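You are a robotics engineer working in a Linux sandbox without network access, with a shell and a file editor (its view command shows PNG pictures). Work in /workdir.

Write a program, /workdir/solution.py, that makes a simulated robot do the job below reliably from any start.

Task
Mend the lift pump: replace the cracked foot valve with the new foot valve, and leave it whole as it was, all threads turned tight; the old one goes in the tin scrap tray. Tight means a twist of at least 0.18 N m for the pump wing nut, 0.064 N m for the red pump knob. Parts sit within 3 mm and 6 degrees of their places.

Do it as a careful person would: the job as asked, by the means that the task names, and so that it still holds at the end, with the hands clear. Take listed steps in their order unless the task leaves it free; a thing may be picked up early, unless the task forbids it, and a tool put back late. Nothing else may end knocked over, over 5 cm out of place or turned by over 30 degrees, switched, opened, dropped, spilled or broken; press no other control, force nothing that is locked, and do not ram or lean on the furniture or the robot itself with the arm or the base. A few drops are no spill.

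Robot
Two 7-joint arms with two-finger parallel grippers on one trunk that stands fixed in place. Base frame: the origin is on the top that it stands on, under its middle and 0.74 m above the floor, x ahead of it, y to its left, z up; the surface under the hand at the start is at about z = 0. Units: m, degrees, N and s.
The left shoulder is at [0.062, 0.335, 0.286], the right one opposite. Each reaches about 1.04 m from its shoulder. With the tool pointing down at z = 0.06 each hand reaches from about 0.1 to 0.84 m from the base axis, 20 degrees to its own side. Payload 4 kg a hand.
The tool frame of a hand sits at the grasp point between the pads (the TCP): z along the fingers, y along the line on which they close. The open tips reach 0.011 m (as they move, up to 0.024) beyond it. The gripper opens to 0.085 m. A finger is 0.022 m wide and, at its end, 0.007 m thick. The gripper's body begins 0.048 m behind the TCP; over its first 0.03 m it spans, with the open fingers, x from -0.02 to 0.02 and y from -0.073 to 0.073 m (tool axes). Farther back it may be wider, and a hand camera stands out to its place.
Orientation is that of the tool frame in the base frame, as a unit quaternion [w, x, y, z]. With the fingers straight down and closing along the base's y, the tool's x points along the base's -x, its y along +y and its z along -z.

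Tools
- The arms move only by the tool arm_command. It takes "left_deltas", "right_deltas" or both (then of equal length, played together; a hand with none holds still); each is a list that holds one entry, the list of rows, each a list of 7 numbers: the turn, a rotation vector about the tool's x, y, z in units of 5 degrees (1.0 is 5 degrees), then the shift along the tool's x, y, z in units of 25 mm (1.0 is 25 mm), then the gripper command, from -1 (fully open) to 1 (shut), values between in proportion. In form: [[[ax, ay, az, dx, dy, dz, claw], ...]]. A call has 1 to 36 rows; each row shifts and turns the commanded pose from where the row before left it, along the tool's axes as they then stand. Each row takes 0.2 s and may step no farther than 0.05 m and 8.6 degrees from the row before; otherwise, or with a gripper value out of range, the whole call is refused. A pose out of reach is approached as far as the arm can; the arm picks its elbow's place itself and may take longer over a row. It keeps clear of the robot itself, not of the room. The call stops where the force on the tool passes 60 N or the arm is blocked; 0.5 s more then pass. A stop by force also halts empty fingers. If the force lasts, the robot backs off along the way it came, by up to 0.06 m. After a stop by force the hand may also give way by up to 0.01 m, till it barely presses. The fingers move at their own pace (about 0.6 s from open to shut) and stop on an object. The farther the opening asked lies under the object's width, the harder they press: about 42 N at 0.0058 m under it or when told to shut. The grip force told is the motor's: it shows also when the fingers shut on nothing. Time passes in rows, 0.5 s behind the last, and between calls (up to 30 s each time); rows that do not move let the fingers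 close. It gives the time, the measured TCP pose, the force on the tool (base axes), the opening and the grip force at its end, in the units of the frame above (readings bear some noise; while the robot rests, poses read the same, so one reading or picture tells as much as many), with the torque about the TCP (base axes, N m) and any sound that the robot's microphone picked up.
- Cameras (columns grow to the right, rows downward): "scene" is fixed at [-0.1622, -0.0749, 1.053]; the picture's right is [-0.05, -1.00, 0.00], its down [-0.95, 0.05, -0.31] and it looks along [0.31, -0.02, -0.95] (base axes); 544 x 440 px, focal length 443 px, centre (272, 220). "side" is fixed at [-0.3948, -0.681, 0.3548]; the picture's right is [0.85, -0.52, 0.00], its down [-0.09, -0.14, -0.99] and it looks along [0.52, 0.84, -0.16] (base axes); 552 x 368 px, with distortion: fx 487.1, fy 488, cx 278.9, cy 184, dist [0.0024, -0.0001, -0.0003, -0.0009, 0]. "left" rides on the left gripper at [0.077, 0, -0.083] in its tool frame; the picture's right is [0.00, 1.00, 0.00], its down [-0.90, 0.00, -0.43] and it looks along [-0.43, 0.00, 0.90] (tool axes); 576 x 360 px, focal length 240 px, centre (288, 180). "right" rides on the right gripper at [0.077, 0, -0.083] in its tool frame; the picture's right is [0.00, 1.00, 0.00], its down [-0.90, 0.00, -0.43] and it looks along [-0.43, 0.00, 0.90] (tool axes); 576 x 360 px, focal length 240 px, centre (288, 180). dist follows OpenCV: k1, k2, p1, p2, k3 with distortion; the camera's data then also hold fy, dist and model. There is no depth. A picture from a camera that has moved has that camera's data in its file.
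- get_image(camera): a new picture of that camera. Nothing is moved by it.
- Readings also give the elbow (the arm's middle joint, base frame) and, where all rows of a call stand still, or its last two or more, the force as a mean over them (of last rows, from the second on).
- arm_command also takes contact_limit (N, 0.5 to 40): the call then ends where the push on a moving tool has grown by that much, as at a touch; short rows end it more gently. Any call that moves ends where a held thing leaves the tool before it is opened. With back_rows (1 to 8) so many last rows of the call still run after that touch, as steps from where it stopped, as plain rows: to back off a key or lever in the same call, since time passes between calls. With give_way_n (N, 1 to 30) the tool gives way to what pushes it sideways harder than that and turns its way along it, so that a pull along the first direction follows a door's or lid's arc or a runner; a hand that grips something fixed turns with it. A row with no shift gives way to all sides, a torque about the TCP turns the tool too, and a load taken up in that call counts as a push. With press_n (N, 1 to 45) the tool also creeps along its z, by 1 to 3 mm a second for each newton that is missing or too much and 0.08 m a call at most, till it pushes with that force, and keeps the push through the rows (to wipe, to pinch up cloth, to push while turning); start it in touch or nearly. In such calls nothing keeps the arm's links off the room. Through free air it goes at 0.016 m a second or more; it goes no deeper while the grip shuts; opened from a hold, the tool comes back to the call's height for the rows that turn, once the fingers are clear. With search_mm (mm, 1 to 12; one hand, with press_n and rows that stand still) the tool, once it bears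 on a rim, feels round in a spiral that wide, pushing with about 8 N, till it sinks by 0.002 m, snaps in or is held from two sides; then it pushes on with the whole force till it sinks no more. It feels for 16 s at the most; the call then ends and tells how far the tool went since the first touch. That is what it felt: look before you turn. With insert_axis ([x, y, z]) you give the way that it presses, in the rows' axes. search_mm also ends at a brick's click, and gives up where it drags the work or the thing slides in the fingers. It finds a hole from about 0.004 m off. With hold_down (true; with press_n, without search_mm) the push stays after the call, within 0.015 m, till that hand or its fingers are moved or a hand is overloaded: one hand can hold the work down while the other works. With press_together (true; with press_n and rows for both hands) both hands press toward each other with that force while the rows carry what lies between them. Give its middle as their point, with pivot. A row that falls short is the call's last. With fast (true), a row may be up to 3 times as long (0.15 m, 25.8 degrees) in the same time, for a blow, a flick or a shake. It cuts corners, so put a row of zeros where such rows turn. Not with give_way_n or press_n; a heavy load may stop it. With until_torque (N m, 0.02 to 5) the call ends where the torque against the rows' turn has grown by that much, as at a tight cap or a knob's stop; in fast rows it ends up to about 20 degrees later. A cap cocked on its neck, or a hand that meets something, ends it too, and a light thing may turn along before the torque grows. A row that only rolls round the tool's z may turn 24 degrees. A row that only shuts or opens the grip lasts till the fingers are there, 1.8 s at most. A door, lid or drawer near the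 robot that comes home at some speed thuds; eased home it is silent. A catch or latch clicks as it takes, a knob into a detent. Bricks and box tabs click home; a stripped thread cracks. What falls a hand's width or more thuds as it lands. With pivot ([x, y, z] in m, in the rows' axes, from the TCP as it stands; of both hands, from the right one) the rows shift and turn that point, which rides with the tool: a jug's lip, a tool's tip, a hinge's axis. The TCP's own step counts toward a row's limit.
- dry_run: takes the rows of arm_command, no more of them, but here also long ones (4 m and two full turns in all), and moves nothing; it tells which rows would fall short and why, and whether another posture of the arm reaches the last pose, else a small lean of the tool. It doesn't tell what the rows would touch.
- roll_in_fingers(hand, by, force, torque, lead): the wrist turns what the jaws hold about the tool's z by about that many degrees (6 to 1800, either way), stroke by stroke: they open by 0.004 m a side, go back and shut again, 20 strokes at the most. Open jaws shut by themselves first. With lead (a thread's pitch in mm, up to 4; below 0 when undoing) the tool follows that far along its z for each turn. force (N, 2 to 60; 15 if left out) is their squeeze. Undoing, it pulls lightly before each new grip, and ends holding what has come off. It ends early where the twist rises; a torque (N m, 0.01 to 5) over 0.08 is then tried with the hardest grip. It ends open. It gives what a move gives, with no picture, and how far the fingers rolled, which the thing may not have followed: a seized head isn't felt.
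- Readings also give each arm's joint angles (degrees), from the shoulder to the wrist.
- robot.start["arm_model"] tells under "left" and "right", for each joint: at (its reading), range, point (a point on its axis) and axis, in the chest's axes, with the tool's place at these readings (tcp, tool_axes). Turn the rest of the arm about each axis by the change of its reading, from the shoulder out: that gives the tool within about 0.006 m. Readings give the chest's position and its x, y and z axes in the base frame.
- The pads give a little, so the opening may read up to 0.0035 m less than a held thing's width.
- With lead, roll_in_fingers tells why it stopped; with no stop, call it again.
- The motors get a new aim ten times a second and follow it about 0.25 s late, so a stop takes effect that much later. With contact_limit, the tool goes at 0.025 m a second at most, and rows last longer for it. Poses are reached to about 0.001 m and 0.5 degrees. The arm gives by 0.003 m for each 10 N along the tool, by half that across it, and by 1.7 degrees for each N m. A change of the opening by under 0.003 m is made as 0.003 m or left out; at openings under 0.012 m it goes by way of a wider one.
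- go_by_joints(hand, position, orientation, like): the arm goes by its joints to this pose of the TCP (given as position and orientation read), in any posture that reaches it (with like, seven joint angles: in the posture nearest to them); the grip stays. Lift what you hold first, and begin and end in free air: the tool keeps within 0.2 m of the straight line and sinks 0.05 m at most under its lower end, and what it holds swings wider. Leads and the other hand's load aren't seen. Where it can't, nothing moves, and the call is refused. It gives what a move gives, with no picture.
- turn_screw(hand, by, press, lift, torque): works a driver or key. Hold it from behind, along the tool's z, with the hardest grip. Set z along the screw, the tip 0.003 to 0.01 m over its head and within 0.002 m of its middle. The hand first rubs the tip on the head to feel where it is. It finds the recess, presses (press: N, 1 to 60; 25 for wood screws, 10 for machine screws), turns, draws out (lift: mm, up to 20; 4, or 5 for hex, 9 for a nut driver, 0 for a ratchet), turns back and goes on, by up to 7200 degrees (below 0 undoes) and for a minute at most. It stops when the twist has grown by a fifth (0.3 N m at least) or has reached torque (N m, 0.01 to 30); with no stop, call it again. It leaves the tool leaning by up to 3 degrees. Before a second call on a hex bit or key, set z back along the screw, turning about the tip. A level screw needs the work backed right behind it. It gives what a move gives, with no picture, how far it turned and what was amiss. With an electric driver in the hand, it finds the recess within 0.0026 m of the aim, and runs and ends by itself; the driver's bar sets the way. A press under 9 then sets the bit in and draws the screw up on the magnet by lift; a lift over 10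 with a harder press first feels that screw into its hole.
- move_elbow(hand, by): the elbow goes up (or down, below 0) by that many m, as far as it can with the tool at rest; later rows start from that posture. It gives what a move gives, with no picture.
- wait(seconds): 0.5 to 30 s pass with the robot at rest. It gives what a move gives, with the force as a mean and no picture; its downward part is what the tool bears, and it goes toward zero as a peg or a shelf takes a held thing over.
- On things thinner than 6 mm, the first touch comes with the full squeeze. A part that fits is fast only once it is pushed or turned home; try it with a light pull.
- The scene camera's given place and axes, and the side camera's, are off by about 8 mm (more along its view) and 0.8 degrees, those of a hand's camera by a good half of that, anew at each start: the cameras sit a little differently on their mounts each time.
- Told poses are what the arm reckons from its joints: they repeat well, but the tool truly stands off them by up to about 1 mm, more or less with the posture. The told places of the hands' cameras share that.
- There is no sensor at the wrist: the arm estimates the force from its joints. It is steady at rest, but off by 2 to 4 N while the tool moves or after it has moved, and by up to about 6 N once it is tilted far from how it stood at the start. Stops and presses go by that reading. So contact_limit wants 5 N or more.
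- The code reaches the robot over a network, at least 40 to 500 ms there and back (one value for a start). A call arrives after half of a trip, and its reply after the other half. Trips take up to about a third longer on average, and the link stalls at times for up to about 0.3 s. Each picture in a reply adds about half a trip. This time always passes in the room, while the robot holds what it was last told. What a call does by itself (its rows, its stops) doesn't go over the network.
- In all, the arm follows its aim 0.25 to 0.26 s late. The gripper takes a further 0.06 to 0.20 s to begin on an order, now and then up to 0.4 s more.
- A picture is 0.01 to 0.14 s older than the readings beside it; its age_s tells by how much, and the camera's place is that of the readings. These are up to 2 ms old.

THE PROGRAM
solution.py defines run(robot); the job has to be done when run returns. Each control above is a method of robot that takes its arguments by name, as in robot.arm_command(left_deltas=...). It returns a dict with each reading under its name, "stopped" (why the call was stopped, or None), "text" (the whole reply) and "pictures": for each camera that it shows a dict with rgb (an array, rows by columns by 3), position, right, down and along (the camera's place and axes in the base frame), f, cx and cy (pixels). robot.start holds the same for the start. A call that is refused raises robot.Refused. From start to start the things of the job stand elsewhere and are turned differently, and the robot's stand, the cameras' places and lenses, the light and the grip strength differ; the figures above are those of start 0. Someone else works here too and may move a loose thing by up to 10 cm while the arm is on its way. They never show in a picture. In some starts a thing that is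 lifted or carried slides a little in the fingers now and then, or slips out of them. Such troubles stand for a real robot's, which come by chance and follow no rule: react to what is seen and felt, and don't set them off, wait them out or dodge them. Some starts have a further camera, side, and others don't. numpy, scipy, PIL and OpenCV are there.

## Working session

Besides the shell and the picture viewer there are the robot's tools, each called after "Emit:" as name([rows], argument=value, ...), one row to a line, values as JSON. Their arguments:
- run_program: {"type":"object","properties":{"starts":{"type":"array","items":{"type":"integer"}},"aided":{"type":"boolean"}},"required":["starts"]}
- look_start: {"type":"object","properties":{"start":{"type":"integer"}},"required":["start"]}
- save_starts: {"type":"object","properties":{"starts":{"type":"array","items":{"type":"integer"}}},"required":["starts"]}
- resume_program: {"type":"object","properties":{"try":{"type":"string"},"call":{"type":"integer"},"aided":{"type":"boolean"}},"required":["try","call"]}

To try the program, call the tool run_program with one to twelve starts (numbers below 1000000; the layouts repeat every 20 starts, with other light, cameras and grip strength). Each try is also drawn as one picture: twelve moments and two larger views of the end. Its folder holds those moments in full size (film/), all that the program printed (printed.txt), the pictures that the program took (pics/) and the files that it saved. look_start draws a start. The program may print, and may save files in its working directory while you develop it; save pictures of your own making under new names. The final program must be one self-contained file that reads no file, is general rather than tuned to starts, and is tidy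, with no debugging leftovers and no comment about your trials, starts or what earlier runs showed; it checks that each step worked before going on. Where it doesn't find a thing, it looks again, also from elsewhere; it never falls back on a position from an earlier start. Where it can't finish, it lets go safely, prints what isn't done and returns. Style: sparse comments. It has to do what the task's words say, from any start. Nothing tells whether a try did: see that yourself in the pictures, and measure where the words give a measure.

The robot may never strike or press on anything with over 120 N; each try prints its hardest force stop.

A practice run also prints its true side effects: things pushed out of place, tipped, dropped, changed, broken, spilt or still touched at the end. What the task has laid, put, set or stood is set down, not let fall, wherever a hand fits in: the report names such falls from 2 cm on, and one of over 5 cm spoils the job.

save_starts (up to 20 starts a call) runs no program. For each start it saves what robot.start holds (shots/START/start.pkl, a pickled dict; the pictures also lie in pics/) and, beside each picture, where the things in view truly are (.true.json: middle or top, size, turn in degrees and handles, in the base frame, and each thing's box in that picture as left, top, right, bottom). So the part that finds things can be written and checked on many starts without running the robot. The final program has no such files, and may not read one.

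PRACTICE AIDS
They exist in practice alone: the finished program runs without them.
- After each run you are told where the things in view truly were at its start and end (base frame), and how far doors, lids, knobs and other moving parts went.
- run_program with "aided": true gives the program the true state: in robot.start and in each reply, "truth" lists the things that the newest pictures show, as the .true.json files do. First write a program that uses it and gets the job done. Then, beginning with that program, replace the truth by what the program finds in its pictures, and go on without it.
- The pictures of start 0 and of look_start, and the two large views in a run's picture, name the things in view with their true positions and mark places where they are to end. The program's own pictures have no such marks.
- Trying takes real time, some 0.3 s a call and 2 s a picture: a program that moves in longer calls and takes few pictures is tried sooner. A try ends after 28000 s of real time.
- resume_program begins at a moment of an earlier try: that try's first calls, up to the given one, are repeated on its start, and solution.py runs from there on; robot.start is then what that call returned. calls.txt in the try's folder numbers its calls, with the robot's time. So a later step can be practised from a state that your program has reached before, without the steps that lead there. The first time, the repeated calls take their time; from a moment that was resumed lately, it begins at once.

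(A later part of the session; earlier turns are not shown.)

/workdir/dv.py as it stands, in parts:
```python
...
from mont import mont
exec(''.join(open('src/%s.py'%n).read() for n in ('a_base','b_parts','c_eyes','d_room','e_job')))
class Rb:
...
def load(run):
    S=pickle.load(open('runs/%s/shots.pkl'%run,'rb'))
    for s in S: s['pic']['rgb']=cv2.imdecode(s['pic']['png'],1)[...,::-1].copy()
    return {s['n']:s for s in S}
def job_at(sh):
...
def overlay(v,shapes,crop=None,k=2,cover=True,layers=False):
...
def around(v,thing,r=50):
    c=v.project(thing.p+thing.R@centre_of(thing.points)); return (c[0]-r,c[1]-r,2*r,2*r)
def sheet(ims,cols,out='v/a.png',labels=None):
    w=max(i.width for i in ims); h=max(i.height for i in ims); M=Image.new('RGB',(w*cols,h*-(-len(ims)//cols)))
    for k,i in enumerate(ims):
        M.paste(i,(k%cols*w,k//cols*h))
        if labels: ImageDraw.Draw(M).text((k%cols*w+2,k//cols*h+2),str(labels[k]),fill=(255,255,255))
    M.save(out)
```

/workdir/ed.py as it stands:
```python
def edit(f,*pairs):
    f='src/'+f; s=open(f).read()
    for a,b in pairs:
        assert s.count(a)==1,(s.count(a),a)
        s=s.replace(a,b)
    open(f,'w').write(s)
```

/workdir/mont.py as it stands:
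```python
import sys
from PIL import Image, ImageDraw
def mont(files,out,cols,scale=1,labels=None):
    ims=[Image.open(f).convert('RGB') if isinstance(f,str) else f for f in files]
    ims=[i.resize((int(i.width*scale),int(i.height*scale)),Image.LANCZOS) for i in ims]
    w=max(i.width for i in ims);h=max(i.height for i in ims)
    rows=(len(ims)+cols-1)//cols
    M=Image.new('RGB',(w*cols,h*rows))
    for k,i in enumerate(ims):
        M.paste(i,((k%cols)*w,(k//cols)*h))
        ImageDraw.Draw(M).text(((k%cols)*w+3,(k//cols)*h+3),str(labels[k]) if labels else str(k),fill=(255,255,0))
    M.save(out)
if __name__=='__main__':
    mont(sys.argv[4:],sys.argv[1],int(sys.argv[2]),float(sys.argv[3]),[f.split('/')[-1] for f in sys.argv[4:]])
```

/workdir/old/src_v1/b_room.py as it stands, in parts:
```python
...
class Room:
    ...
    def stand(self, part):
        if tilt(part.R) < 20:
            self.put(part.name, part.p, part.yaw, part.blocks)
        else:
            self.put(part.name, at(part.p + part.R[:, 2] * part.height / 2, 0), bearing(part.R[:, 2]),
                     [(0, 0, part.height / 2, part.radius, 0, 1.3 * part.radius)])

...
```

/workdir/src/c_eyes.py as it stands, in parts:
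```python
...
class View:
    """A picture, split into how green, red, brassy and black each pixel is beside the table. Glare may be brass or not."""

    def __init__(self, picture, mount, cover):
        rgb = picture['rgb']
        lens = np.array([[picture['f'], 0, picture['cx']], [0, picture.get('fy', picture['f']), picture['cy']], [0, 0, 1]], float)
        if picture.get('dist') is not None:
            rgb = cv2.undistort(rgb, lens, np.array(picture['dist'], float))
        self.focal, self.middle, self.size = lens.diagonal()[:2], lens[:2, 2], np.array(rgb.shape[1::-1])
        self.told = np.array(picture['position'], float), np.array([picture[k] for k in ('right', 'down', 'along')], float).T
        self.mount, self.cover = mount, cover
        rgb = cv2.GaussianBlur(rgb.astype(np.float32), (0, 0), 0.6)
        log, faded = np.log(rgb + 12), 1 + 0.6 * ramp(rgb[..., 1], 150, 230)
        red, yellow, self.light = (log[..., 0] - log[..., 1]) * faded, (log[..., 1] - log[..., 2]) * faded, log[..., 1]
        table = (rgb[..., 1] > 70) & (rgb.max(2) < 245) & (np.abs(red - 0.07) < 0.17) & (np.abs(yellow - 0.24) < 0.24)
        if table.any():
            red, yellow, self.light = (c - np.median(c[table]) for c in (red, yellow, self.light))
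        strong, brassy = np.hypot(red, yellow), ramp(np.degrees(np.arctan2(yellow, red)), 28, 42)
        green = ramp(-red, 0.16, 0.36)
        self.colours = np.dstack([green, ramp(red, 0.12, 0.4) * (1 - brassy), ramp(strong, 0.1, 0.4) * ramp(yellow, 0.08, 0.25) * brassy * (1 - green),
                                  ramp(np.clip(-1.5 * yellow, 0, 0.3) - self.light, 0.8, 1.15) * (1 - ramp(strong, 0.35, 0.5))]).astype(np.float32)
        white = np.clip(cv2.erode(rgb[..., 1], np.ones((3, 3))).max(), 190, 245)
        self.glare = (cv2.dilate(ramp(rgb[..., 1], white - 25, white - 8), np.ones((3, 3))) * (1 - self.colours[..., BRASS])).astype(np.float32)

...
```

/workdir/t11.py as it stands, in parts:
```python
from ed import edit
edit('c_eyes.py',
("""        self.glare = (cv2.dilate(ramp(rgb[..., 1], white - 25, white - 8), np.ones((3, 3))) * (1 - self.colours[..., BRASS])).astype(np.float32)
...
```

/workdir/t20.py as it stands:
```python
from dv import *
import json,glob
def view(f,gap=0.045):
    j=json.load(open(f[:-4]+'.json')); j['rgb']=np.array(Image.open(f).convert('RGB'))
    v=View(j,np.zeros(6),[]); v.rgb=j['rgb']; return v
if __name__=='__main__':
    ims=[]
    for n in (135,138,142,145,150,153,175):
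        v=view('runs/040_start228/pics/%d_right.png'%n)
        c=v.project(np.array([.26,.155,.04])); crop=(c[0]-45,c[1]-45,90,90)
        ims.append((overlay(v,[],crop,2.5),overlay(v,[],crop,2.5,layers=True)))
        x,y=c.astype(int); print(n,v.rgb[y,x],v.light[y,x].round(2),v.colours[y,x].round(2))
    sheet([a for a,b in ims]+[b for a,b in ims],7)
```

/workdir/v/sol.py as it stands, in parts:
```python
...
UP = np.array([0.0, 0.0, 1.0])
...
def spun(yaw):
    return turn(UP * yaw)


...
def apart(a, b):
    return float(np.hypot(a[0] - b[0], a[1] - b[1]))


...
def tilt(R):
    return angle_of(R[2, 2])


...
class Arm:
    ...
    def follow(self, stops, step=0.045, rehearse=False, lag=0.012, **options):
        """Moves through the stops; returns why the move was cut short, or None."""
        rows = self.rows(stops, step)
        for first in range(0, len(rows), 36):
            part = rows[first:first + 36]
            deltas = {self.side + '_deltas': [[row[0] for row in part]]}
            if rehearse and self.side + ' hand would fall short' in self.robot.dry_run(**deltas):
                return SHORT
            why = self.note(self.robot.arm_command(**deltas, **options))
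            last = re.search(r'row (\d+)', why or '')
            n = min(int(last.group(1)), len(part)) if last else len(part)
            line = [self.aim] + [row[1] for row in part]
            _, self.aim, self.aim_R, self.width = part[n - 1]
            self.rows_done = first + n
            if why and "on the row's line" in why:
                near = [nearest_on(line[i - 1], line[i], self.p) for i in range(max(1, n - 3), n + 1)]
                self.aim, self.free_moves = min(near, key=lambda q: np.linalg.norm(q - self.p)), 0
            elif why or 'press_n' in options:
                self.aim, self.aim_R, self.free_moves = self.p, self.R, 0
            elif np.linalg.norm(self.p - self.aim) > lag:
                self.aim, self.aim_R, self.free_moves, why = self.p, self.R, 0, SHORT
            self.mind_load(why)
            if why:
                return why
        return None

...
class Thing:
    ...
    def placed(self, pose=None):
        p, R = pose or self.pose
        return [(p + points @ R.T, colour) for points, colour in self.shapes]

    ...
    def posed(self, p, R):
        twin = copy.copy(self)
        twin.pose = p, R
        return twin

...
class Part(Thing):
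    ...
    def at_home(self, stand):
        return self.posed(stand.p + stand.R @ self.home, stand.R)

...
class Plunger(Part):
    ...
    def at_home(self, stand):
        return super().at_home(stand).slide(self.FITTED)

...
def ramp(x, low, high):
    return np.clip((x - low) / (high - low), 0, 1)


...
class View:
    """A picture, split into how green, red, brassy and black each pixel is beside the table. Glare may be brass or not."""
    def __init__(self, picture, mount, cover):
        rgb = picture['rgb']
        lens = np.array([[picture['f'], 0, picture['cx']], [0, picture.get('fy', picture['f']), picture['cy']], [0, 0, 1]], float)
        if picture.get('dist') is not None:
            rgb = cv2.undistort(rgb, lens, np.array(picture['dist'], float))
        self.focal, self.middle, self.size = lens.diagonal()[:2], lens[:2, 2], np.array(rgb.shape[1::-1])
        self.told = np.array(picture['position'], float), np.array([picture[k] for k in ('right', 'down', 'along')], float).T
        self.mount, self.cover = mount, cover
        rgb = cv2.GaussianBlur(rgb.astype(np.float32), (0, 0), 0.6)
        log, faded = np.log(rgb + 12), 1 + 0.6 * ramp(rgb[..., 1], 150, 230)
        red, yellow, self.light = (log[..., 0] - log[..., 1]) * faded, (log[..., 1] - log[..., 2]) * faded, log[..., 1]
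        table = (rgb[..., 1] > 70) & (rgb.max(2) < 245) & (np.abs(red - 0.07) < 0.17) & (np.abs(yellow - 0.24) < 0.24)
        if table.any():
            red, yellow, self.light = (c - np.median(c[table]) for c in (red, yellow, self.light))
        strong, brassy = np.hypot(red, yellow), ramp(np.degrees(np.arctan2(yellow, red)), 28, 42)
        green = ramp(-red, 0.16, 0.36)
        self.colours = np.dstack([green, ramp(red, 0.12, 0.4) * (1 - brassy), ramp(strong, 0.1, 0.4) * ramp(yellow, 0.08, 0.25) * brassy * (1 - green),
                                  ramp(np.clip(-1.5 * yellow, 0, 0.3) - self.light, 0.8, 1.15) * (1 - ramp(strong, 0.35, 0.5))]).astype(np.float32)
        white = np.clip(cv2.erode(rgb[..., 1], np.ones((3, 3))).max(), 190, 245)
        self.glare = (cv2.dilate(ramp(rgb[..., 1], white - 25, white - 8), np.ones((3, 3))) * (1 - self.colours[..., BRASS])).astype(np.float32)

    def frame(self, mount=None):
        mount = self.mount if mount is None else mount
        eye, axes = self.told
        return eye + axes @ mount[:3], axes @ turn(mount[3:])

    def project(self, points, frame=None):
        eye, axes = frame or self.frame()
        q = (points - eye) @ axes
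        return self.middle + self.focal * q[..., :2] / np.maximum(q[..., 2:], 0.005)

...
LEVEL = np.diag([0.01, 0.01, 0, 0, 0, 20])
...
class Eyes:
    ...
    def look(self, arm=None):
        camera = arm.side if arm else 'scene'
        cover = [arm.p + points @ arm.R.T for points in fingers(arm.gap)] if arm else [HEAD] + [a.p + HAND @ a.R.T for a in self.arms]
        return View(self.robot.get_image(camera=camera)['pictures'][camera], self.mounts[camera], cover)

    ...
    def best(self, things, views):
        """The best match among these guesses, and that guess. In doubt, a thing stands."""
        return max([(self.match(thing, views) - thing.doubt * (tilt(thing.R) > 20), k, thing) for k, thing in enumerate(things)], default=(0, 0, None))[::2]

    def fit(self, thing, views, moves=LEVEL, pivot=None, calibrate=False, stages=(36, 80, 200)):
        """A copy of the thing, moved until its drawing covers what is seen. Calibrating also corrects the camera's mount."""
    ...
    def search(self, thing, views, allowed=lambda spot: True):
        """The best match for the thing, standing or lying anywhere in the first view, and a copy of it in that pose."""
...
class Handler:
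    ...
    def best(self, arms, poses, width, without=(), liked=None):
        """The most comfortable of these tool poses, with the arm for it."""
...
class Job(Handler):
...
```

View /workdir/v/a.png

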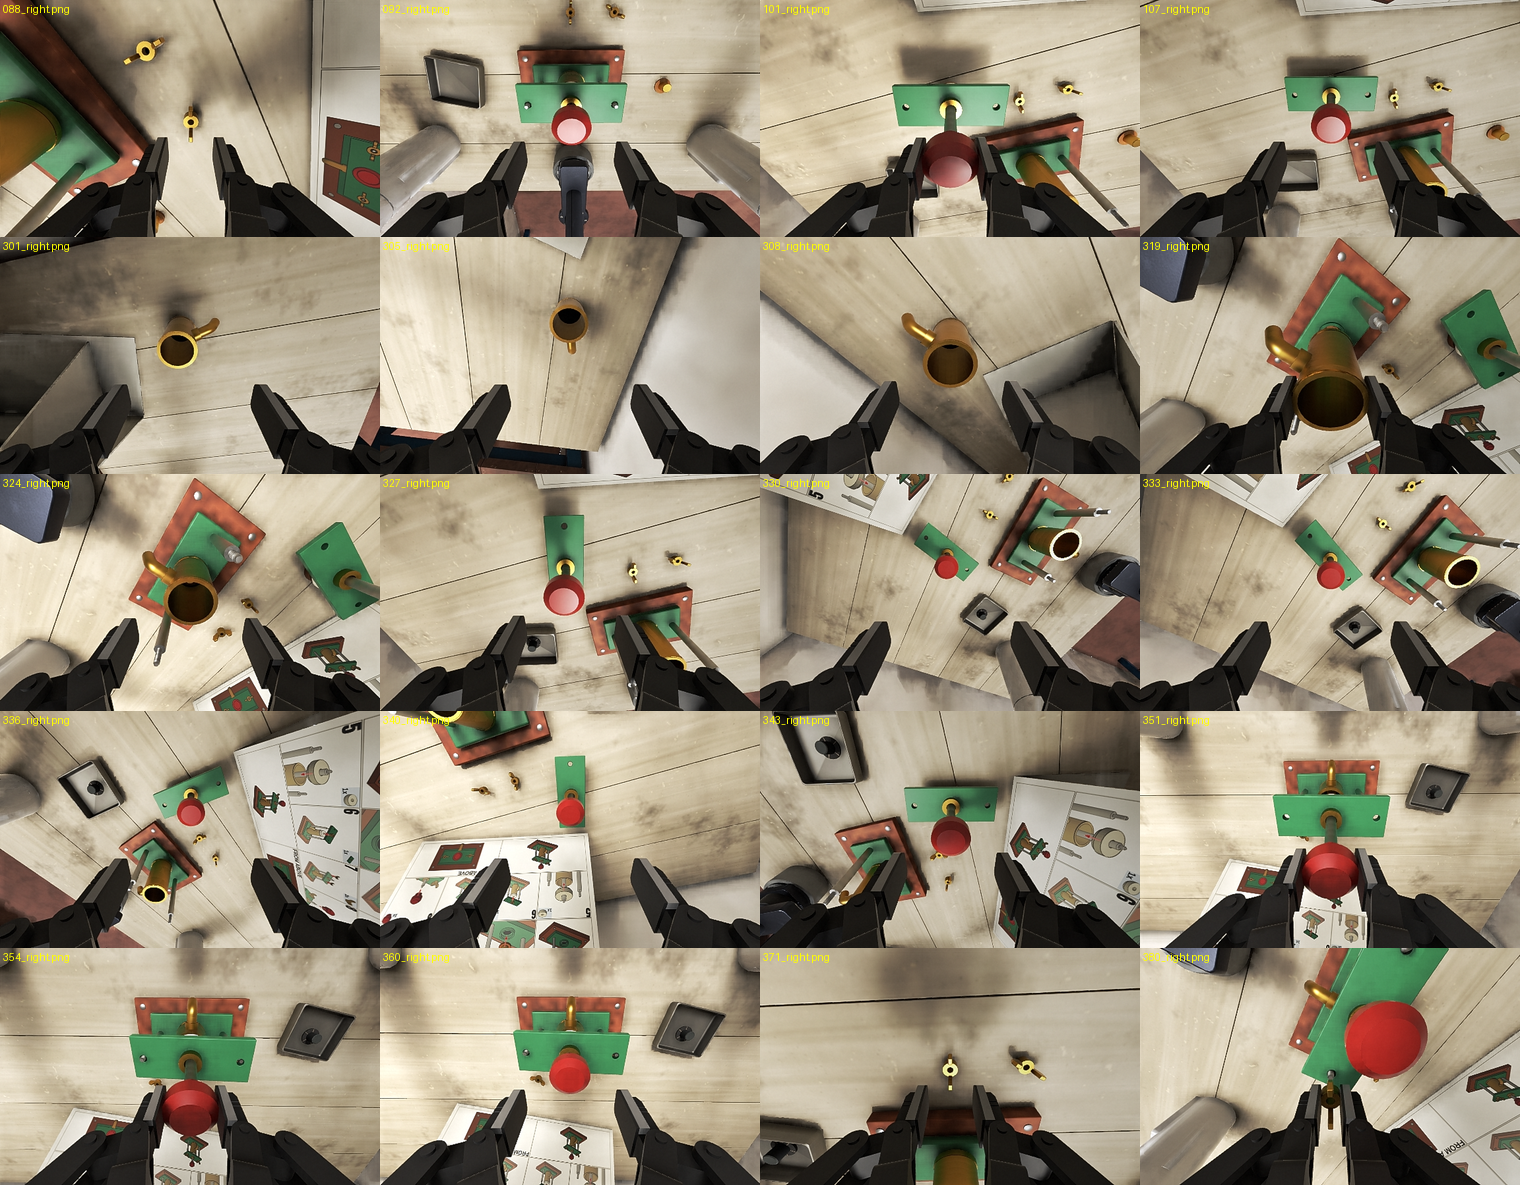

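```bash
cd /workdir/runs/040_start229/pics; python3 ../../../mont.py ../../../v/a.png 4 0.66 110_right.png 123_right.png 127_right.png 131_right.png 134_right.png 138_right.png 144_right.png 148_right.png 155_right.png 159_right.png 162_right.png 165_right.png 285_right.png 295_right.png 298_right.png 301_right.png 305_right.png 308_right.png 000_side.png 007_scene.png; cat 295_right.json 301_right.json 308_right.json;  awk '$1>=92 && $1<=125' ../calls.txt | sed 's/ s / /; s/arm_command/A/; s/dry_run/d/; s/get_image/I/' | tr '\n' ';'
```

```text
{"position": [0.5624, -0.4906, 0.4031], "right": [-0.7655, 0.6435, 0.0025], "down": [0.5822, 0.6911, 0.4283], "along": [0.2738, 0.3293, -0.9036], "f": 240.5, "cx": 288.0, "cy": 180.0, "age_s": 0.072}{"position": [0.6709, -0.4418, 0.2795], "right": [-0.1717, -0.9851, 0.0026], "down": [-0.8899, 0.1563, 0.4286], "along": [-0.4228, 0.0713, -0.9035], "f": 240.5, "cx": 288.0, "cy": 180.0, "age_s": 0.1}{"position": [0.5406, -0.4705, 0.2263], "right": [-0.7711, 0.6367, 0.0028], "down": [0.5754, 0.695, 0.4313], "along": [0.2726, 0.3342, -0.9022], "f": 240.5, "cx": 288.0, "cy": 180.0, "age_s": 0.089}92 189.7 A;93 191.2 A;94 192.2 A;95 194.5 wait;96 194.8 d;97 197.5 A;98 197.7 I;99 198.7 d;100 201.2 A;101 203.4 move_elbow;102 203.7 I;103 204.2 d;104 208.2 A;105 208.5 I;106 209.0 d;107 213.0 A;108 213.3 I;109 216.7 d;110 221.3 A;111 221.6 I;112 222.9 A;113 225.8 A;114 227.7 A;115 228.7 A;116 230.5 A;117 230.8 I;118 231.4 d;119 234.6 A;120 234.9 I;121 236.2 A;122 238.3 A;123 239.7 A;124 240.9 A;125 241.2 d;
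```

View /workdir/v/a.png

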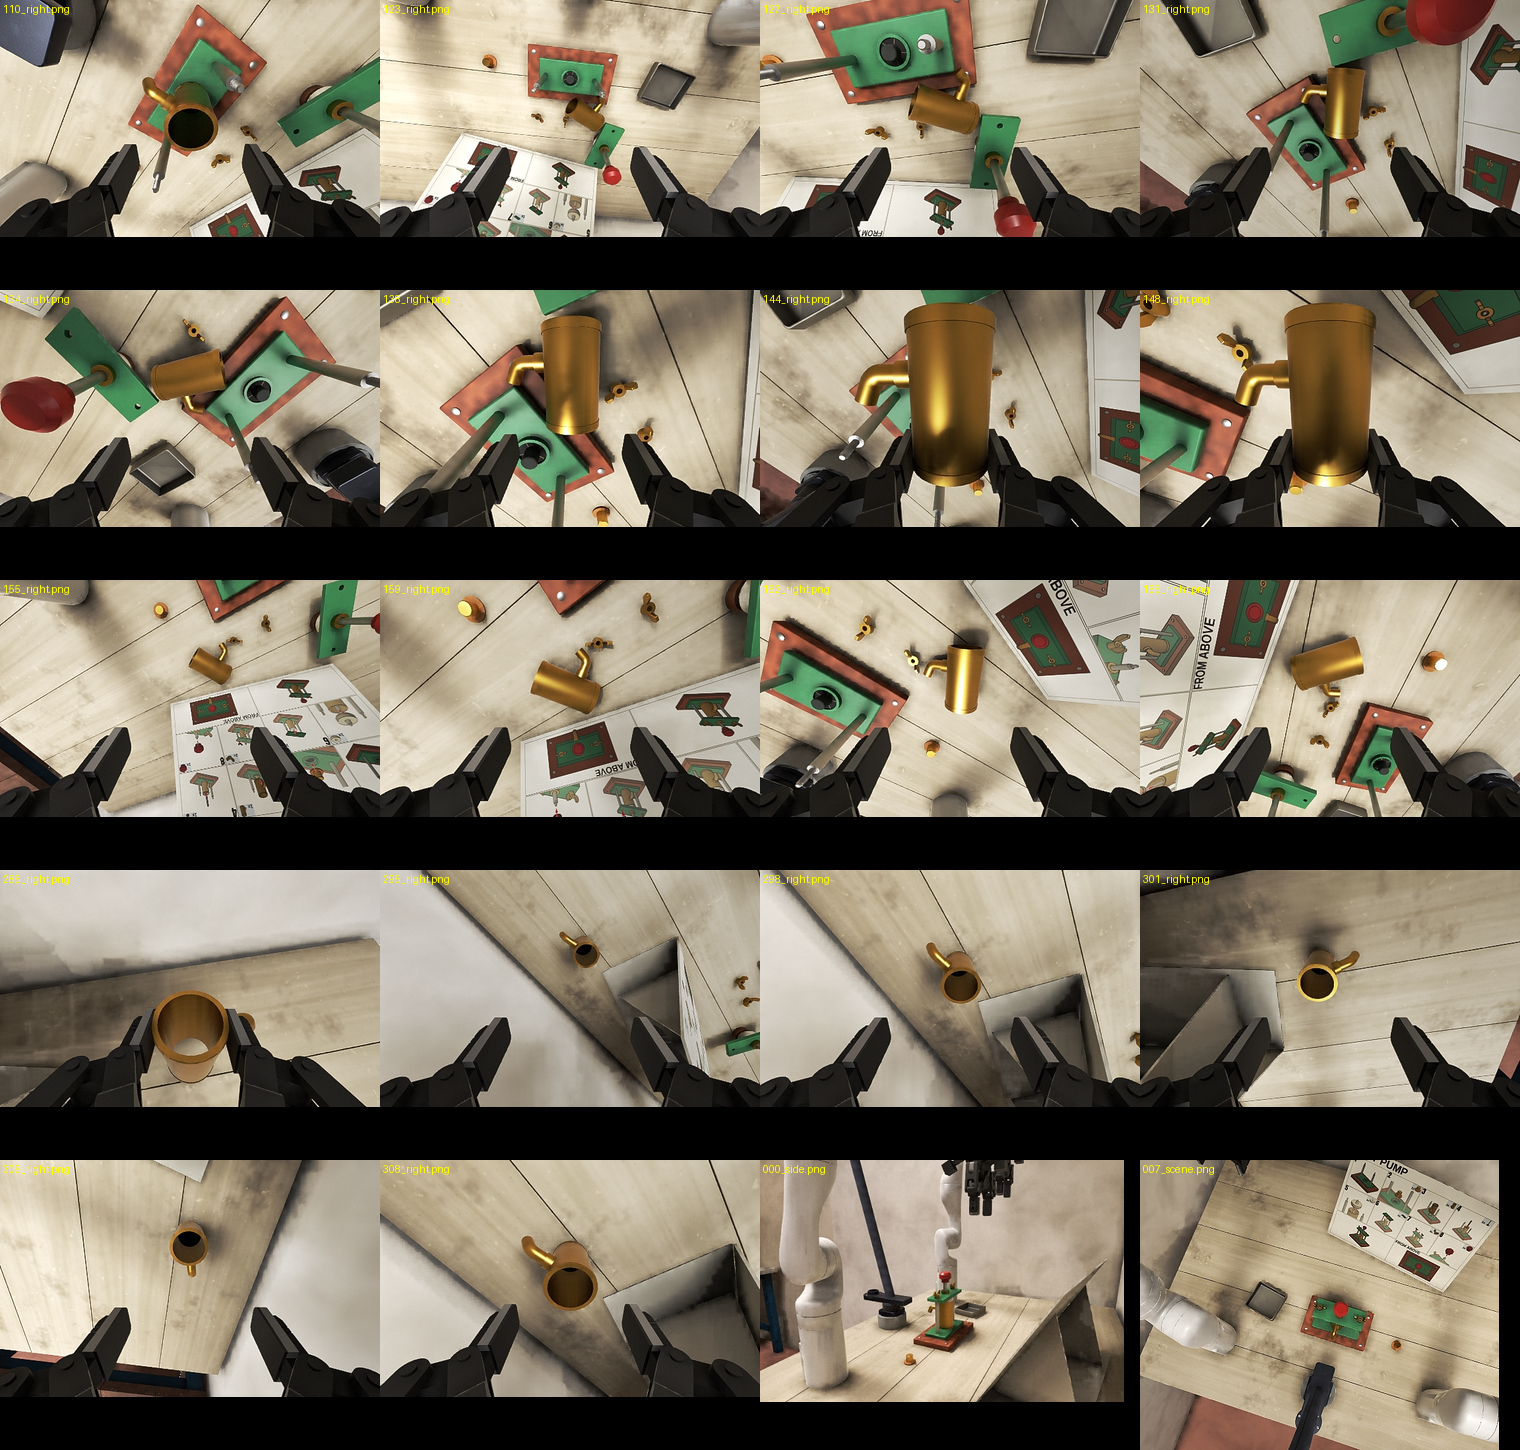

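```bash
cd /workdir; sed -n 1,170p src/z_dev.py; cat hook_shoot.py
```

```text
import base64, pickle, time, traceback
SNAP = None
HOOK = None
LOG = open('log.txt', 'w')


class Spy:
    def __init__(s, robot):
        s.r, s.n, s.t, s.truth, s.shots, s.job, s.snaps, s.tag = robot, 0, 0, None, [], None, {}, ''
        s.start, s.Refused, s.last = robot.start, robot.Refused, {}

    def __getattr__(s, name):
        def f(**k):
            try:
                r = getattr(s.r, name)(**k)
            except s.Refused as e:
                s.n += 1
                log('REFUSED', name, str(e)[:300])
                raise
            s.n += 1
            s.t, s.reply = r.get('time_s', s.t), r if 'right_position' in r else getattr(s, 'reply', None)
            if name == 'get_image':
                s.truth, pic = r.get('truth'), dict(r['pictures'][k['camera']])
                pic['png'] = cv2.imencode('.png', pic.pop('rgb')[..., ::-1])[1]
                arm = next((a for a in s.job.arms if a.side == k['camera']), None)
                for o in s.truth or []:
                    if 'centre' in o and 'nut' not in o['name']:
                        old = s.last.get(o['name'])
                        if old and apart(old['centre'], o['centre']) > 0.006 and abs(old['centre'][2] - o['centre'][2]) < 0.03 and max(old['foot_top_z'][0], o['foot_top_z'][0]) < 0.002:
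                            log('MOVED?', o['name'], old['centre'], old['yaw'], old['tilt'], o['centre'], o['yaw'], o['tilt'])
                        s.last[o['name']] = o
                s.shots.append(dict(n=s.n, tag=s.tag, side=k['camera'], pic=pic, truth=s.truth, state=state(s.job), t=s.t,
                                    p=arm and arm.p, R=arm and arm.R, gap=arm and arm.gap))
            elif r.get('stopped'):
                log('   stop:', r['stopped'][:150])
            if name == 'dry_run' and any('short' in key for key in r):
                log('   dry:', r['text'][:300].replace('\n', ' '))
            heard = re.search(r'(?i)(sound|heard|microphone)[^\n]*', r.get('text', '')) if name != 'get_image' else None
            if heard:
                log('   sound:', heard.group(0)[:100])
            return r
        return f


def log(*a):
    print(SPY.n, '%.0fs' % SPY.t, *a, file=LOG, flush=True)


def state(job):
    keep = lambda o, skip: {k: v for k, v in o.__dict__.items() if k not in skip}
    return pickle.dumps(dict(things=[keep(t, ()) for t in job.room.things], arms=[dict(keep(a, ('robot', 'load')), load=a.load and a.load.name) for a in job.arms],
                             mounts=job.eyes.mounts, worker=job.worker and job.worker.side, active=job.active and job.active.side))


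def restore(job, blob):
    S = pickle.loads(blob)
    for t, d in zip(job.room.things, S['things']):
        t.__dict__.update(d)
    for a, d in zip(job.arms, S['arms']):
        a.__dict__.update(d, load=next((t for t in job.room.things if t.name == d['load']), None))
    by = {a.side: a for a in job.arms}
    job.eyes.mounts.update(S['mounts'])
    job.worker, job.active = by.get(S['worker']), by.get(S['active'])


def off(thing):
    key = {'pump': 'pump cover', 'scrap tray': 'tin scrap tray', 'cracked valve': 'cracked', 'new valve': 'new foot', 'barrel': 'barrel',
           'plunger': 'pump plunger', 'leaflet': 'leaflet'}.get(thing.name, 'wing nut')
    me = '%s %s y%.0f t%.0f' % (thing.name, np.round(thing.p * 1000, 1), thing.yaw, tilt(thing.R))
    c = [o for o in SPY.truth or [] if key in o['name'] and 'centre' in o]
    if not c:
        return me
    o = min(c, key=lambda o: np.linalg.norm(o['centre'] - thing.p))
    mid = thing.p + thing.R @ {'barrel': (0, -0.0195, 0.045), 'plunger': (0, 0, 0.067), 'wing nut': (0, 0, 0.011), 'cracked': (0, 0, 0.011), 'new foot': (0, 0, 0.011),
                               'pump plunger': (0, 0, 0.067), 'pump cover': (0, 0, 0.142), 'tin scrap tray': (0, 0, 0.012), 'leaflet': (0, 0, 0.133)}[key]
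    yaw = next((q['yaw'] for q in SPY.truth if 'cover' in q['name']), o['yaw']) if thing.name == 'plunger' else o['yaw']
    return me + ' ERR %s dy%.1f (true y%.0f t%.0f)' % (np.round((mid - o['centre']) * 1000, 1), wrap(thing.yaw - yaw, 180), yaw, o['tilt'])


def traced(cls, name):
    inner = getattr(cls, name)

    def outer(self, *a, **k):
        part = next((x for x in a if isinstance(x, Thing)), None) or next((x.load for x in a if isinstance(x, Arm)), None)
        SPY.tag, t0 = name + ' ' + (part.name if part else ''), time.process_time()
        try:
            r = inner(self, *a, **k)
        except Exception as e:
            log(name, 'RAISED', type(e).__name__, e)
            raise
        arm = self.active
        log(name, '->', round(float(r), 4) if isinstance(r, (bool, float, np.bool_)) else '', off(part) if part else '',
            '| %s g%.1f F%s' % (arm.side[0], arm.gap * 1000, np.round(arm.force).astype(int)) if arm else '', 'cpu%.1f' % (time.process_time() - t0))
        if name == 'survey':
            for t in (self.stand, self.tray, self.leaflet, self.new, *self.nuts):
                log('  ', off(t), t.seen)
            log('   mounts', {k: np.round(m * [1e3, 1e3, 1e3, 1, 1, 1], 1).tolist() for k, m in self.eyes.mounts.items()})
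        if HOOK:
            HOOK(self, name, part)
        return r
    outer.__name__ = name
    setattr(cls, name, outer)


for name in ('survey', 'hunt', 'study', 'examine', 'grip', 'check_grip', 'lower', 'release', 'stand_up', 'recover', 'find_tray', 'pull', 'insert',
             'cover_is_down', 'press_cover', 'start_thread', 'fasten', 'spin_down', 'push_wing'):
    traced(Job, name)
_best, _tray, _attempt = Eyes.best, Eyes.tray, Job.attempt


def best(self, things, views):
    r = _best(self, things, views)
    if r[1]:
        log('     match %.2f of %d %s' % (r[0], len(things), r[1].name))
    return r


def tray(self, *a):
    r = _tray(self, *a)
    log('     tray %.2f' % r[0], r[1] and np.round(r[1][0] * 1000))
    return r


def attempt(self, step, *args):
    SPY.k += 1
    if SNAP and SPY.k < SNAP[0]:
        return
    log('== step', SPY.k, step.__name__, *[a.name for a in args])
    SPY.snaps[SPY.k] = SPY.n, state(self)
    return _attempt(self, step, *args)


Eyes.best, Eyes.tray, Job.attempt = best, tray, attempt
SHOOT = False


def felt(self, nut, push, way, wing):
    arm, stud, W = self.worker, self.home(nut), spun(wing)
    F, T = np.array(arm.force), np.array(SPY.reply[arm.side + '_ft_torque'])
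    tips, yaw = (arm.p + TIP * arm.R[:, 2] - stud) @ W * 1000, ''
    if SHOOT:
        SPY.tag = 'felt'
        self.eyes.look(arm)
        o = [o for o in SPY.truth if 'wing nut' in o['name'] and apart(o['centre'], stud) < 0.01]
        yaw = o and 'true %.0f (pump %.0f)' % (wrap(o[0]['yaw'] - wing, 180), wrap(o[0]['yaw'] - self.stand.yaw, 180))
    log('   felt push %.1f way %.1f lag %s F%s twist %.2f tips %s' % (push, way * 1000, np.round((arm.p - arm.aim) @ W * 1000, 1), np.round(F @ W, 1), (T + np.cross(arm.p - stud, F))[2], np.round(tips, 1)), yaw)


Job.felt = felt


def run(robot):
    global SPY
    SPY = Spy(robot)
    SPY.k = -1
    if SNAP:
        SPY.n, SPY.start = SNAP[1], SNAP[3]
    SPY.job = job = Job(SPY)
    if SNAP:
        restore(job, base64.b64decode(SNAP[2]))
    try:
        job.run()
    except Exception:
        log(traceback.format_exc())
        print(traceback.format_exc()[-600:])
    finally:
        pickle.dump(SPY.shots, open('shots.pkl', 'wb'))
        pickle.dump(SPY.snaps, open('snaps.pkl', 'wb'))
SHOOT = True
```

```bash
cd /workdir; cat > t21.py <<'E'
"""collect views of the cracked valve: (tag, pic, mount, cover, stand pose, valve pose)"""
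from dv import *
import glob, json, os
out=[]
for f in sorted(glob.glob('runs/03[0-9]*/shots.pkl')):
    run=f.split('/')[1]
    try: S=pickle.load(open(f,'rb'))
    except Exception as e: print(run,e); continue
    for sh in S:
        if sh['side']=='scene' or not sh['truth']: continue
        o=[o for o in sh['truth'] if 'cracked' in o['name'] and 'centre' in o]
        if not o: continue
        st=pickle.loads(sh['state'])
        if any(a['load']=='cracked valve' for a in st['arms']): continue
        b=[q for q in sh['truth'] if 'barrel' in q['name'] and 'centre' in q]
        bs=[t for t in st['things'] if t['name']=='barrel'][0]
        if apart(bs['p'],o[0]['centre'])<0.03: continue
        out.append(dict(run=run,sh=sh,o=o[0]))
print(len(out)); pickle.dump(out,open('v/valve_views.pkl','wb'))
print(out[0]['o'])
from collections import Counter
print(Counter((d['sh']['tag'].split()[0],round(d['o']['tilt']/30)*30,round(d['o']['centre'][2],2)) for d in out if 'cracked' in d['sh']['tag']))
E
python3 t21.py
```

```text
1026
{'name': 'cracked foot valve', 'centre': [0.21, 0.055, 0.041], 'size': [0.032, 0.032, 0.022], 'yaw': -90.0, 'tilt': 0, 'foot_top_z': [0.03, 0.052]}
Counter({('examine', 0, 0.04): 46, ('release', 0, 0.01): 27, ('study', 0, 0.01): 17, ('examine', 0, 0.01): 7, ('hunt', 0, 0.01): 7, ('hunt', 0, 0.04): 3, ('study', 0, 0.04): 3})
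```

```bash
cd /workdir; cat > t22.py <<'E'
from dv import *
import dv, json, glob
D=pickle.load(open('v/valve_views.pkl','rb'))
rows=[]
def refs(rgb):
    rgb = cv2.GaussianBlur(rgb.astype(np.float32), (0, 0), 0.6)
    log, faded = np.log(rgb + 12), 1 + 0.6 * ramp(rgb[..., 1], 150, 230)
    red, yellow, light = (log[..., 0] - log[..., 1]) * faded, (log[..., 1] - log[..., 2]) * faded, log[..., 1]
    table = (rgb[..., 1] > 70) & (rgb.max(2) < 245) & (np.abs(red - 0.07) < 0.17) & (np.abs(yellow - 0.24) < 0.24)
    return light,yellow-np.median(yellow[table]),np.percentile(light[table],[50,75,90,97]),np.median(yellow[table])
for d in D[::2]:
    sh=d['sh']; sh['pic']['rgb']=cv2.imdecode(sh['pic']['png'],1)[...,::-1].copy()
    job,v=job_at(sh); top=np.array(d['o']['centre'])+UP*.011
    c=v.project(top); dist=np.linalg.norm(top-v.frame()[0])
    if not((c>20).all() and (c<v.size-20).all() and c[1]<260 and dist<.3): continue
    L,Y,P,ym=refs(sh['pic']['rgb']); x,y=c.astype(int); r=max(1,int(240*.003/dist))
    l=L[y-r:y+r+1,x-r:x+r+1]; k=np.median(l); yy=np.median(Y[y-r:y+r+1,x-r:x+r+1])
    if v.colours[y,x,:3].max()>.5 or k>5: continue
    rows.append((k,yy,*P,ym,d['run'],sh['n']))
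A=np.array([r[:7] for r in rows]); print(len(A))
np.set_printoptions(precision=2,suppress=True,linewidth=150)
q=[0,1,5,25,50,75,95,99,100]
print('abs',np.exp(np.percentile(A[:,0],q))-12); print('yellow',np.percentile(A[:,1],q))
for i,n in enumerate((50,75,90,97)):
    print(n,'ref',np.exp(np.percentile(A[:,2+i],q))-12)
    print(n,'dark',np.percentile(np.clip(-1.5*A[:,1],0,.3)+A[:,2+i]-A[:,0],q))
print('p90-p50',np.percentile(A[:,4]-A[:,2],q))
from t20 import view
for n in (135,138,142,150,172,175):
    v=view('runs/040_start228/pics/%d_right.png'%n); L,Y,P,ym=refs(v.rgb); x,y=v.project(np.array([.26,.155,.052])).astype(int)
    print(n,np.exp(L[y,x])-12,Y[y,x].round(2),np.exp(P)-12,np.clip(-1.5*Y[y,x],0,.3)+P-L[y,x])
E
python3 t22.py
```

```text
69
abs [27.05 30.37 36.55 40.81 46.83 53.9  80.45 88.38 88.9 ]
yellow [-0.16 -0.15 -0.14 -0.13 -0.12 -0.1  -0.07 -0.06 -0.05]
50 ref [115.49 115.93 119.22 137.17 152.41 171.71 207.16 208.73 209.86]
50 dark [0.7  0.75 0.85 1.02 1.18 1.28 1.54 1.6  1.62]
75 ref [135.49 137.73 141.52 162.98 176.95 191.95 224.44 226.01 226.72]
75 dark [0.85 0.89 1.02 1.16 1.32 1.4  1.65 1.7  1.72]
90 ref [151.06 151.42 157.65 184.48 199.81 211.63 230.15 231.06 231.13]
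90 dark [0.98 1.   1.09 1.23 1.42 1.56 1.68 1.75 1.77]
97 ref [157.49 159.63 167.73 197.28 217.27 226.63 233.3  233.78 234.57]
97 dark [1.03 1.03 1.12 1.28 1.48 1.62 1.73 1.8  1.85]
p90-p50 [0.08 0.08 0.08 0.15 0.24 0.29 0.39 0.4  0.42]
135 64.143745 -0.11 [123.3  163.04 198.71 225.26] [0.74 0.99 1.18 1.3 ]
138 65.97172 -0.1 [145.5  191.05 201.24 209.91] [0.85 1.1  1.15 1.19]
142 61.70301 -0.13 [133.76 183.99 193.42 210.79] [0.87 1.17 1.22 1.3 ]
150 67.24723 -0.09 [129.79 190.84 201.02 209.12] [0.72 1.08 1.13 1.16]
172 63.927666 -0.08 [131.96 179.36 188.02 205.4 ] [0.77 1.05 1.1  1.18]
175 72.43095 -0.12 [126.96 175.17 205.52 212.46] [0.68 0.98 1.13 1.16]
```

```bash
cd /workdir; cat > t23.py <<'E'
import sys, pickle, json, numpy as np, cv2
from PIL import Image
SRC=''.join(open('src/%s.py'%n).read() for n in ('a_base','b_parts','c_eyes','d_room','e_job'))
OLD="ramp(np.clip(-1.5 * yellow, 0, 0.3) - self.light, 0.8, 1.15)"
assert OLD in SRC
V={'now':OLD}
for p,k,a,b in eval(sys.argv[1]):
    V['p%d k%.1f %.2f %.2f'%(p,k,a,b)]="ramp(np.clip(-%f * yellow, 0, 0.3) + np.percentile(self.light[table],%d) - self.light, %f, %f)"%(k,p,a,b)
D=pickle.load(open('v/valve_views.pkl','rb'))
for d in D: d['sh']['pic']['rgb']=None
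np.set_printoptions(precision=2,suppress=True,linewidth=150)
for name,code in V.items():
    G={}; exec(open('dv.py').read().replace("exec(''.join(open('src/%s.py'%n).read() for n in ('a_base','b_parts','c_eyes','d_room','e_job')))","exec(SRC2)"),G.update(SRC2=SRC.replace(OLD,code)) or G)
    globals().update({k:G[k] for k in('job_at','UP','LEVEL','spun','View','Stand','Job','Rb','apart','fingers','turn','tilt','Nut','Valve')})
    R={'seat':[],'tray':[],'decoy':[]}
    for i,d in enumerate(D):
        sh=d['sh']; c=np.array(d['o']['centre'])
        eye=np.array(sh['pic']['position']); dist=np.linalg.norm(c-eye)
        q=(c-eye)@np.array([sh['pic'][k] for k in('right','down','along')]).T; px=np.array([288,180])+240*q[:2]/q[2]
        own='cracked' in sh['tag'] and dist<.3 and 30<px[0]<540 and 20<px[1]<250
        if not own and i%16: continue
        sh['pic']['rgb']=cv2.imdecode(sh['pic']['png'],1)[...,::-1].copy()
        job,v=job_at(sh); sh['pic']['rgb']=None
        g=job.old.posed(c-UP*.011,np.eye(3)); g.held=None
        if own:
            s,f=job.eyes.best([job.eyes.fit(g,[v],LEVEL*(1,1,1,1,1,0))],[v]); R['seat' if c[2]>.03 else 'tray'].append((s,apart(f.p,g.p)*1000))
        else:
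            R['decoy'].append((job.eyes.search(g,[v],lambda spot: apart(spot,c)>.05)[0],0))
    print(name)
    for k,a in R.items():
        a=np.array(a); print('  ',k,len(a),'score',np.percentile(a[:,0],[0,10,50,75,90,100]),'err',np.percentile(a[:,1],[50,90,100]))
    job=Job(Rb()); job.stand.pose=np.array([.26,.155,0]),spun(-90); job.stand.seen=True; vs=[]; m=np.zeros(6)
    for n in (135,142,145,150,153,172,175):
        f='runs/040_start228/pics/%d_right'%n; j=json.load(open(f+'.json')); j['rgb']=np.array(Image.open(f+'.png').convert('RGB')); vs.append(View(j,m,[]))
    job.eyes.fit(job.stand,vs[1:4],0*LEVEL,calibrate=True)
    g=job.old.at_home(job.stand); o=[job.eyes.best([job.eyes.fit(g,[v],LEVEL*(1,1,1,1,1,0))],[v]) for v in vs]
    print('   228',np.array([s for s,f in o]),np.array([apart(f.p,g.p)*1000 for s,f in o]),flush=True)
E
export OMP_NUM_THREADS=1 OPENBLAS_NUM_THREADS=1; time python3 t23.py "[(90,1.5,0.9,1.2),(90,2.5,1.0,1.3),(85,2.5,0.95,1.25),(90,2.5,0.95,1.2)]"
```

```text
now
   seat 49 score [0.33 0.5  0.76 0.78 0.79 0.83] err [1.03 1.71 2.12]
   tray 14 score [0.45 0.51 0.63 0.64 0.74 0.82] err [ 3.29  6.38 23.37]
   decoy 61 score [-0.05  0.21  0.4   0.55  0.67  0.85] err [0. 0. 0.]
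   228 [0.25 0.37 0.53 0.4  0.9  0.35 0.52] [1.33 1.14 1.37 1.58 0.33 1.64 4.56]
p90 k1.5 0.90 1.20
   seat 49 score [0.67 0.72 0.77 0.79 0.8  0.83] err [0.93 1.68 2.13]
   tray 14 score [0.58 0.61 0.67 0.77 0.91 0.95] err [ 3.48  6.6  23.11]
   decoy 61 score [-0.3   0.    0.39  0.54  0.69  0.85] err [0. 0. 0.]
   228 [0.72 0.76 0.77 0.76 0.92 0.75 0.72] [1.36 1.07 0.93 1.44 0.25 1.57 4.46]
p90 k2.5 1.00 1.30
   seat 49 score [0.66 0.71 0.77 0.79 0.8  0.83] err [0.94 1.73 2.11]
   tray 14 score [0.59 0.61 0.67 0.78 0.91 0.96] err [ 3.61  6.63 23.14]
   decoy 61 score [-1.28  0.    0.39  0.5   0.7   0.85] err [0. 0. 0.]
   228 [0.71 0.75 0.76 0.74 0.92 0.73 0.72] [1.38 1.06 0.89 1.43 0.24 1.72 4.57]
p85 k2.5 0.95 1.25
   seat 49 score [0.65 0.71 0.77 0.79 0.8  0.83] err [0.94 1.75 2.15]
   tray 14 score [0.58 0.61 0.67 0.78 0.91 0.96] err [ 3.61  6.44 22.98]
   decoy 61 score [-1.2   0.    0.38  0.49  0.67  0.84] err [0. 0. 0.]
   228 [0.72 0.77 0.75 0.76 0.92 0.75 0.73] [1.4  1.06 1.16 1.49 0.24 1.65 4.57]
p90 k2.5 0.95 1.20
   seat 49 score [0.7  0.73 0.77 0.79 0.8  0.83] err [0.94 1.69 2.13]
   tray 14 score [0.56 0.59 0.67 0.79 0.91 0.95] err [ 3.79  6.29 22.65]
   decoy 61 score [-0.38  0.    0.41  0.53  0.68  0.82] err [0. 0. 0.]
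   228 [0.74 0.78 0.77 0.77 0.92 0.77 0.74] [1.34 1.05 0.98 1.74 0.25 1.63 4.47]
real	2m52.994s
user	2m52.380s
sys	0m0.873s
```

```bash
cd /workdir; export OMP_NUM_THREADS=1 OPENBLAS_NUM_THREADS=1
python3 - <<'E'
from ed import edit
edit('c_eyes.py',("""        if table.any():
            red, yellow, self.light = (c - np.median(c[table]) for c in (red, yellow, self.light))
""","""        if table.any():
            red, yellow, self.light = (c - np.percentile(c[table], q) for c, q in ((red, 50), (yellow, 50), (self.light, 90)))
"""),("ramp(np.clip(-1.5 * yellow, 0, 0.3) - self.light, 0.8, 1.15)","ramp(np.clip(-2.5 * yellow, 0, 0.3) - self.light, 0.95, 1.2)"),
('each pixel is beside the table.','each pixel is beside the lit table.'))
E
grep -n "\.light" src/*.py
cat > t24.py <<'E'
from dv import *
D=pickle.load(open('v/valve_views.pkl','rb')); R=[]
for i,d in enumerate(D):
    if i%8: continue
    sh=d['sh']; c=np.array(d['o']['centre'])
    sh['pic']['rgb']=cv2.imdecode(sh['pic']['png'],1)[...,::-1].copy()
    job,v=job_at(sh); g=job.old.posed(c-UP*.011,np.eye(3)); g.held=None
    if any(a.load for a in job.arms): continue
    s,f=job.eyes.search(g,[v],lambda spot: apart(spot,c)>.05)
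    if f: R.append((s,i,overlay(v,f.placed(),around(v,f,45),2),'%.2f z%.0f t%.0f'%(s,f.p[2]*1000,tilt(f.R))))
R.sort(key=lambda r:-r[0]); print(len(R))
sheet([r[2] for r in R[:32]],8,labels=[r[3] for r in R[:32]])
E
python3 t24.py
```

```text
src/c_eyes.py:35:        red, yellow, self.light = (log[..., 0] - log[..., 1]) * faded, (log[..., 1] - log[..., 2]) * faded, log[..., 1]
src/c_eyes.py:38:            red, yellow, self.light = (c - np.percentile(c[table], q) for c, q in ((red, 50), (yellow, 50), (self.light, 90)))
src/c_eyes.py:42:                                  ramp(np.clip(-2.5 * yellow, 0, 0.3) - self.light, 0.95, 1.2) * (1 - ramp(strong, 0.35, 0.5))]).astype(np.float32)
src/c_eyes.py:216:        light, best = np.dstack([view.light * clear, clear]), (0, None)
105
```

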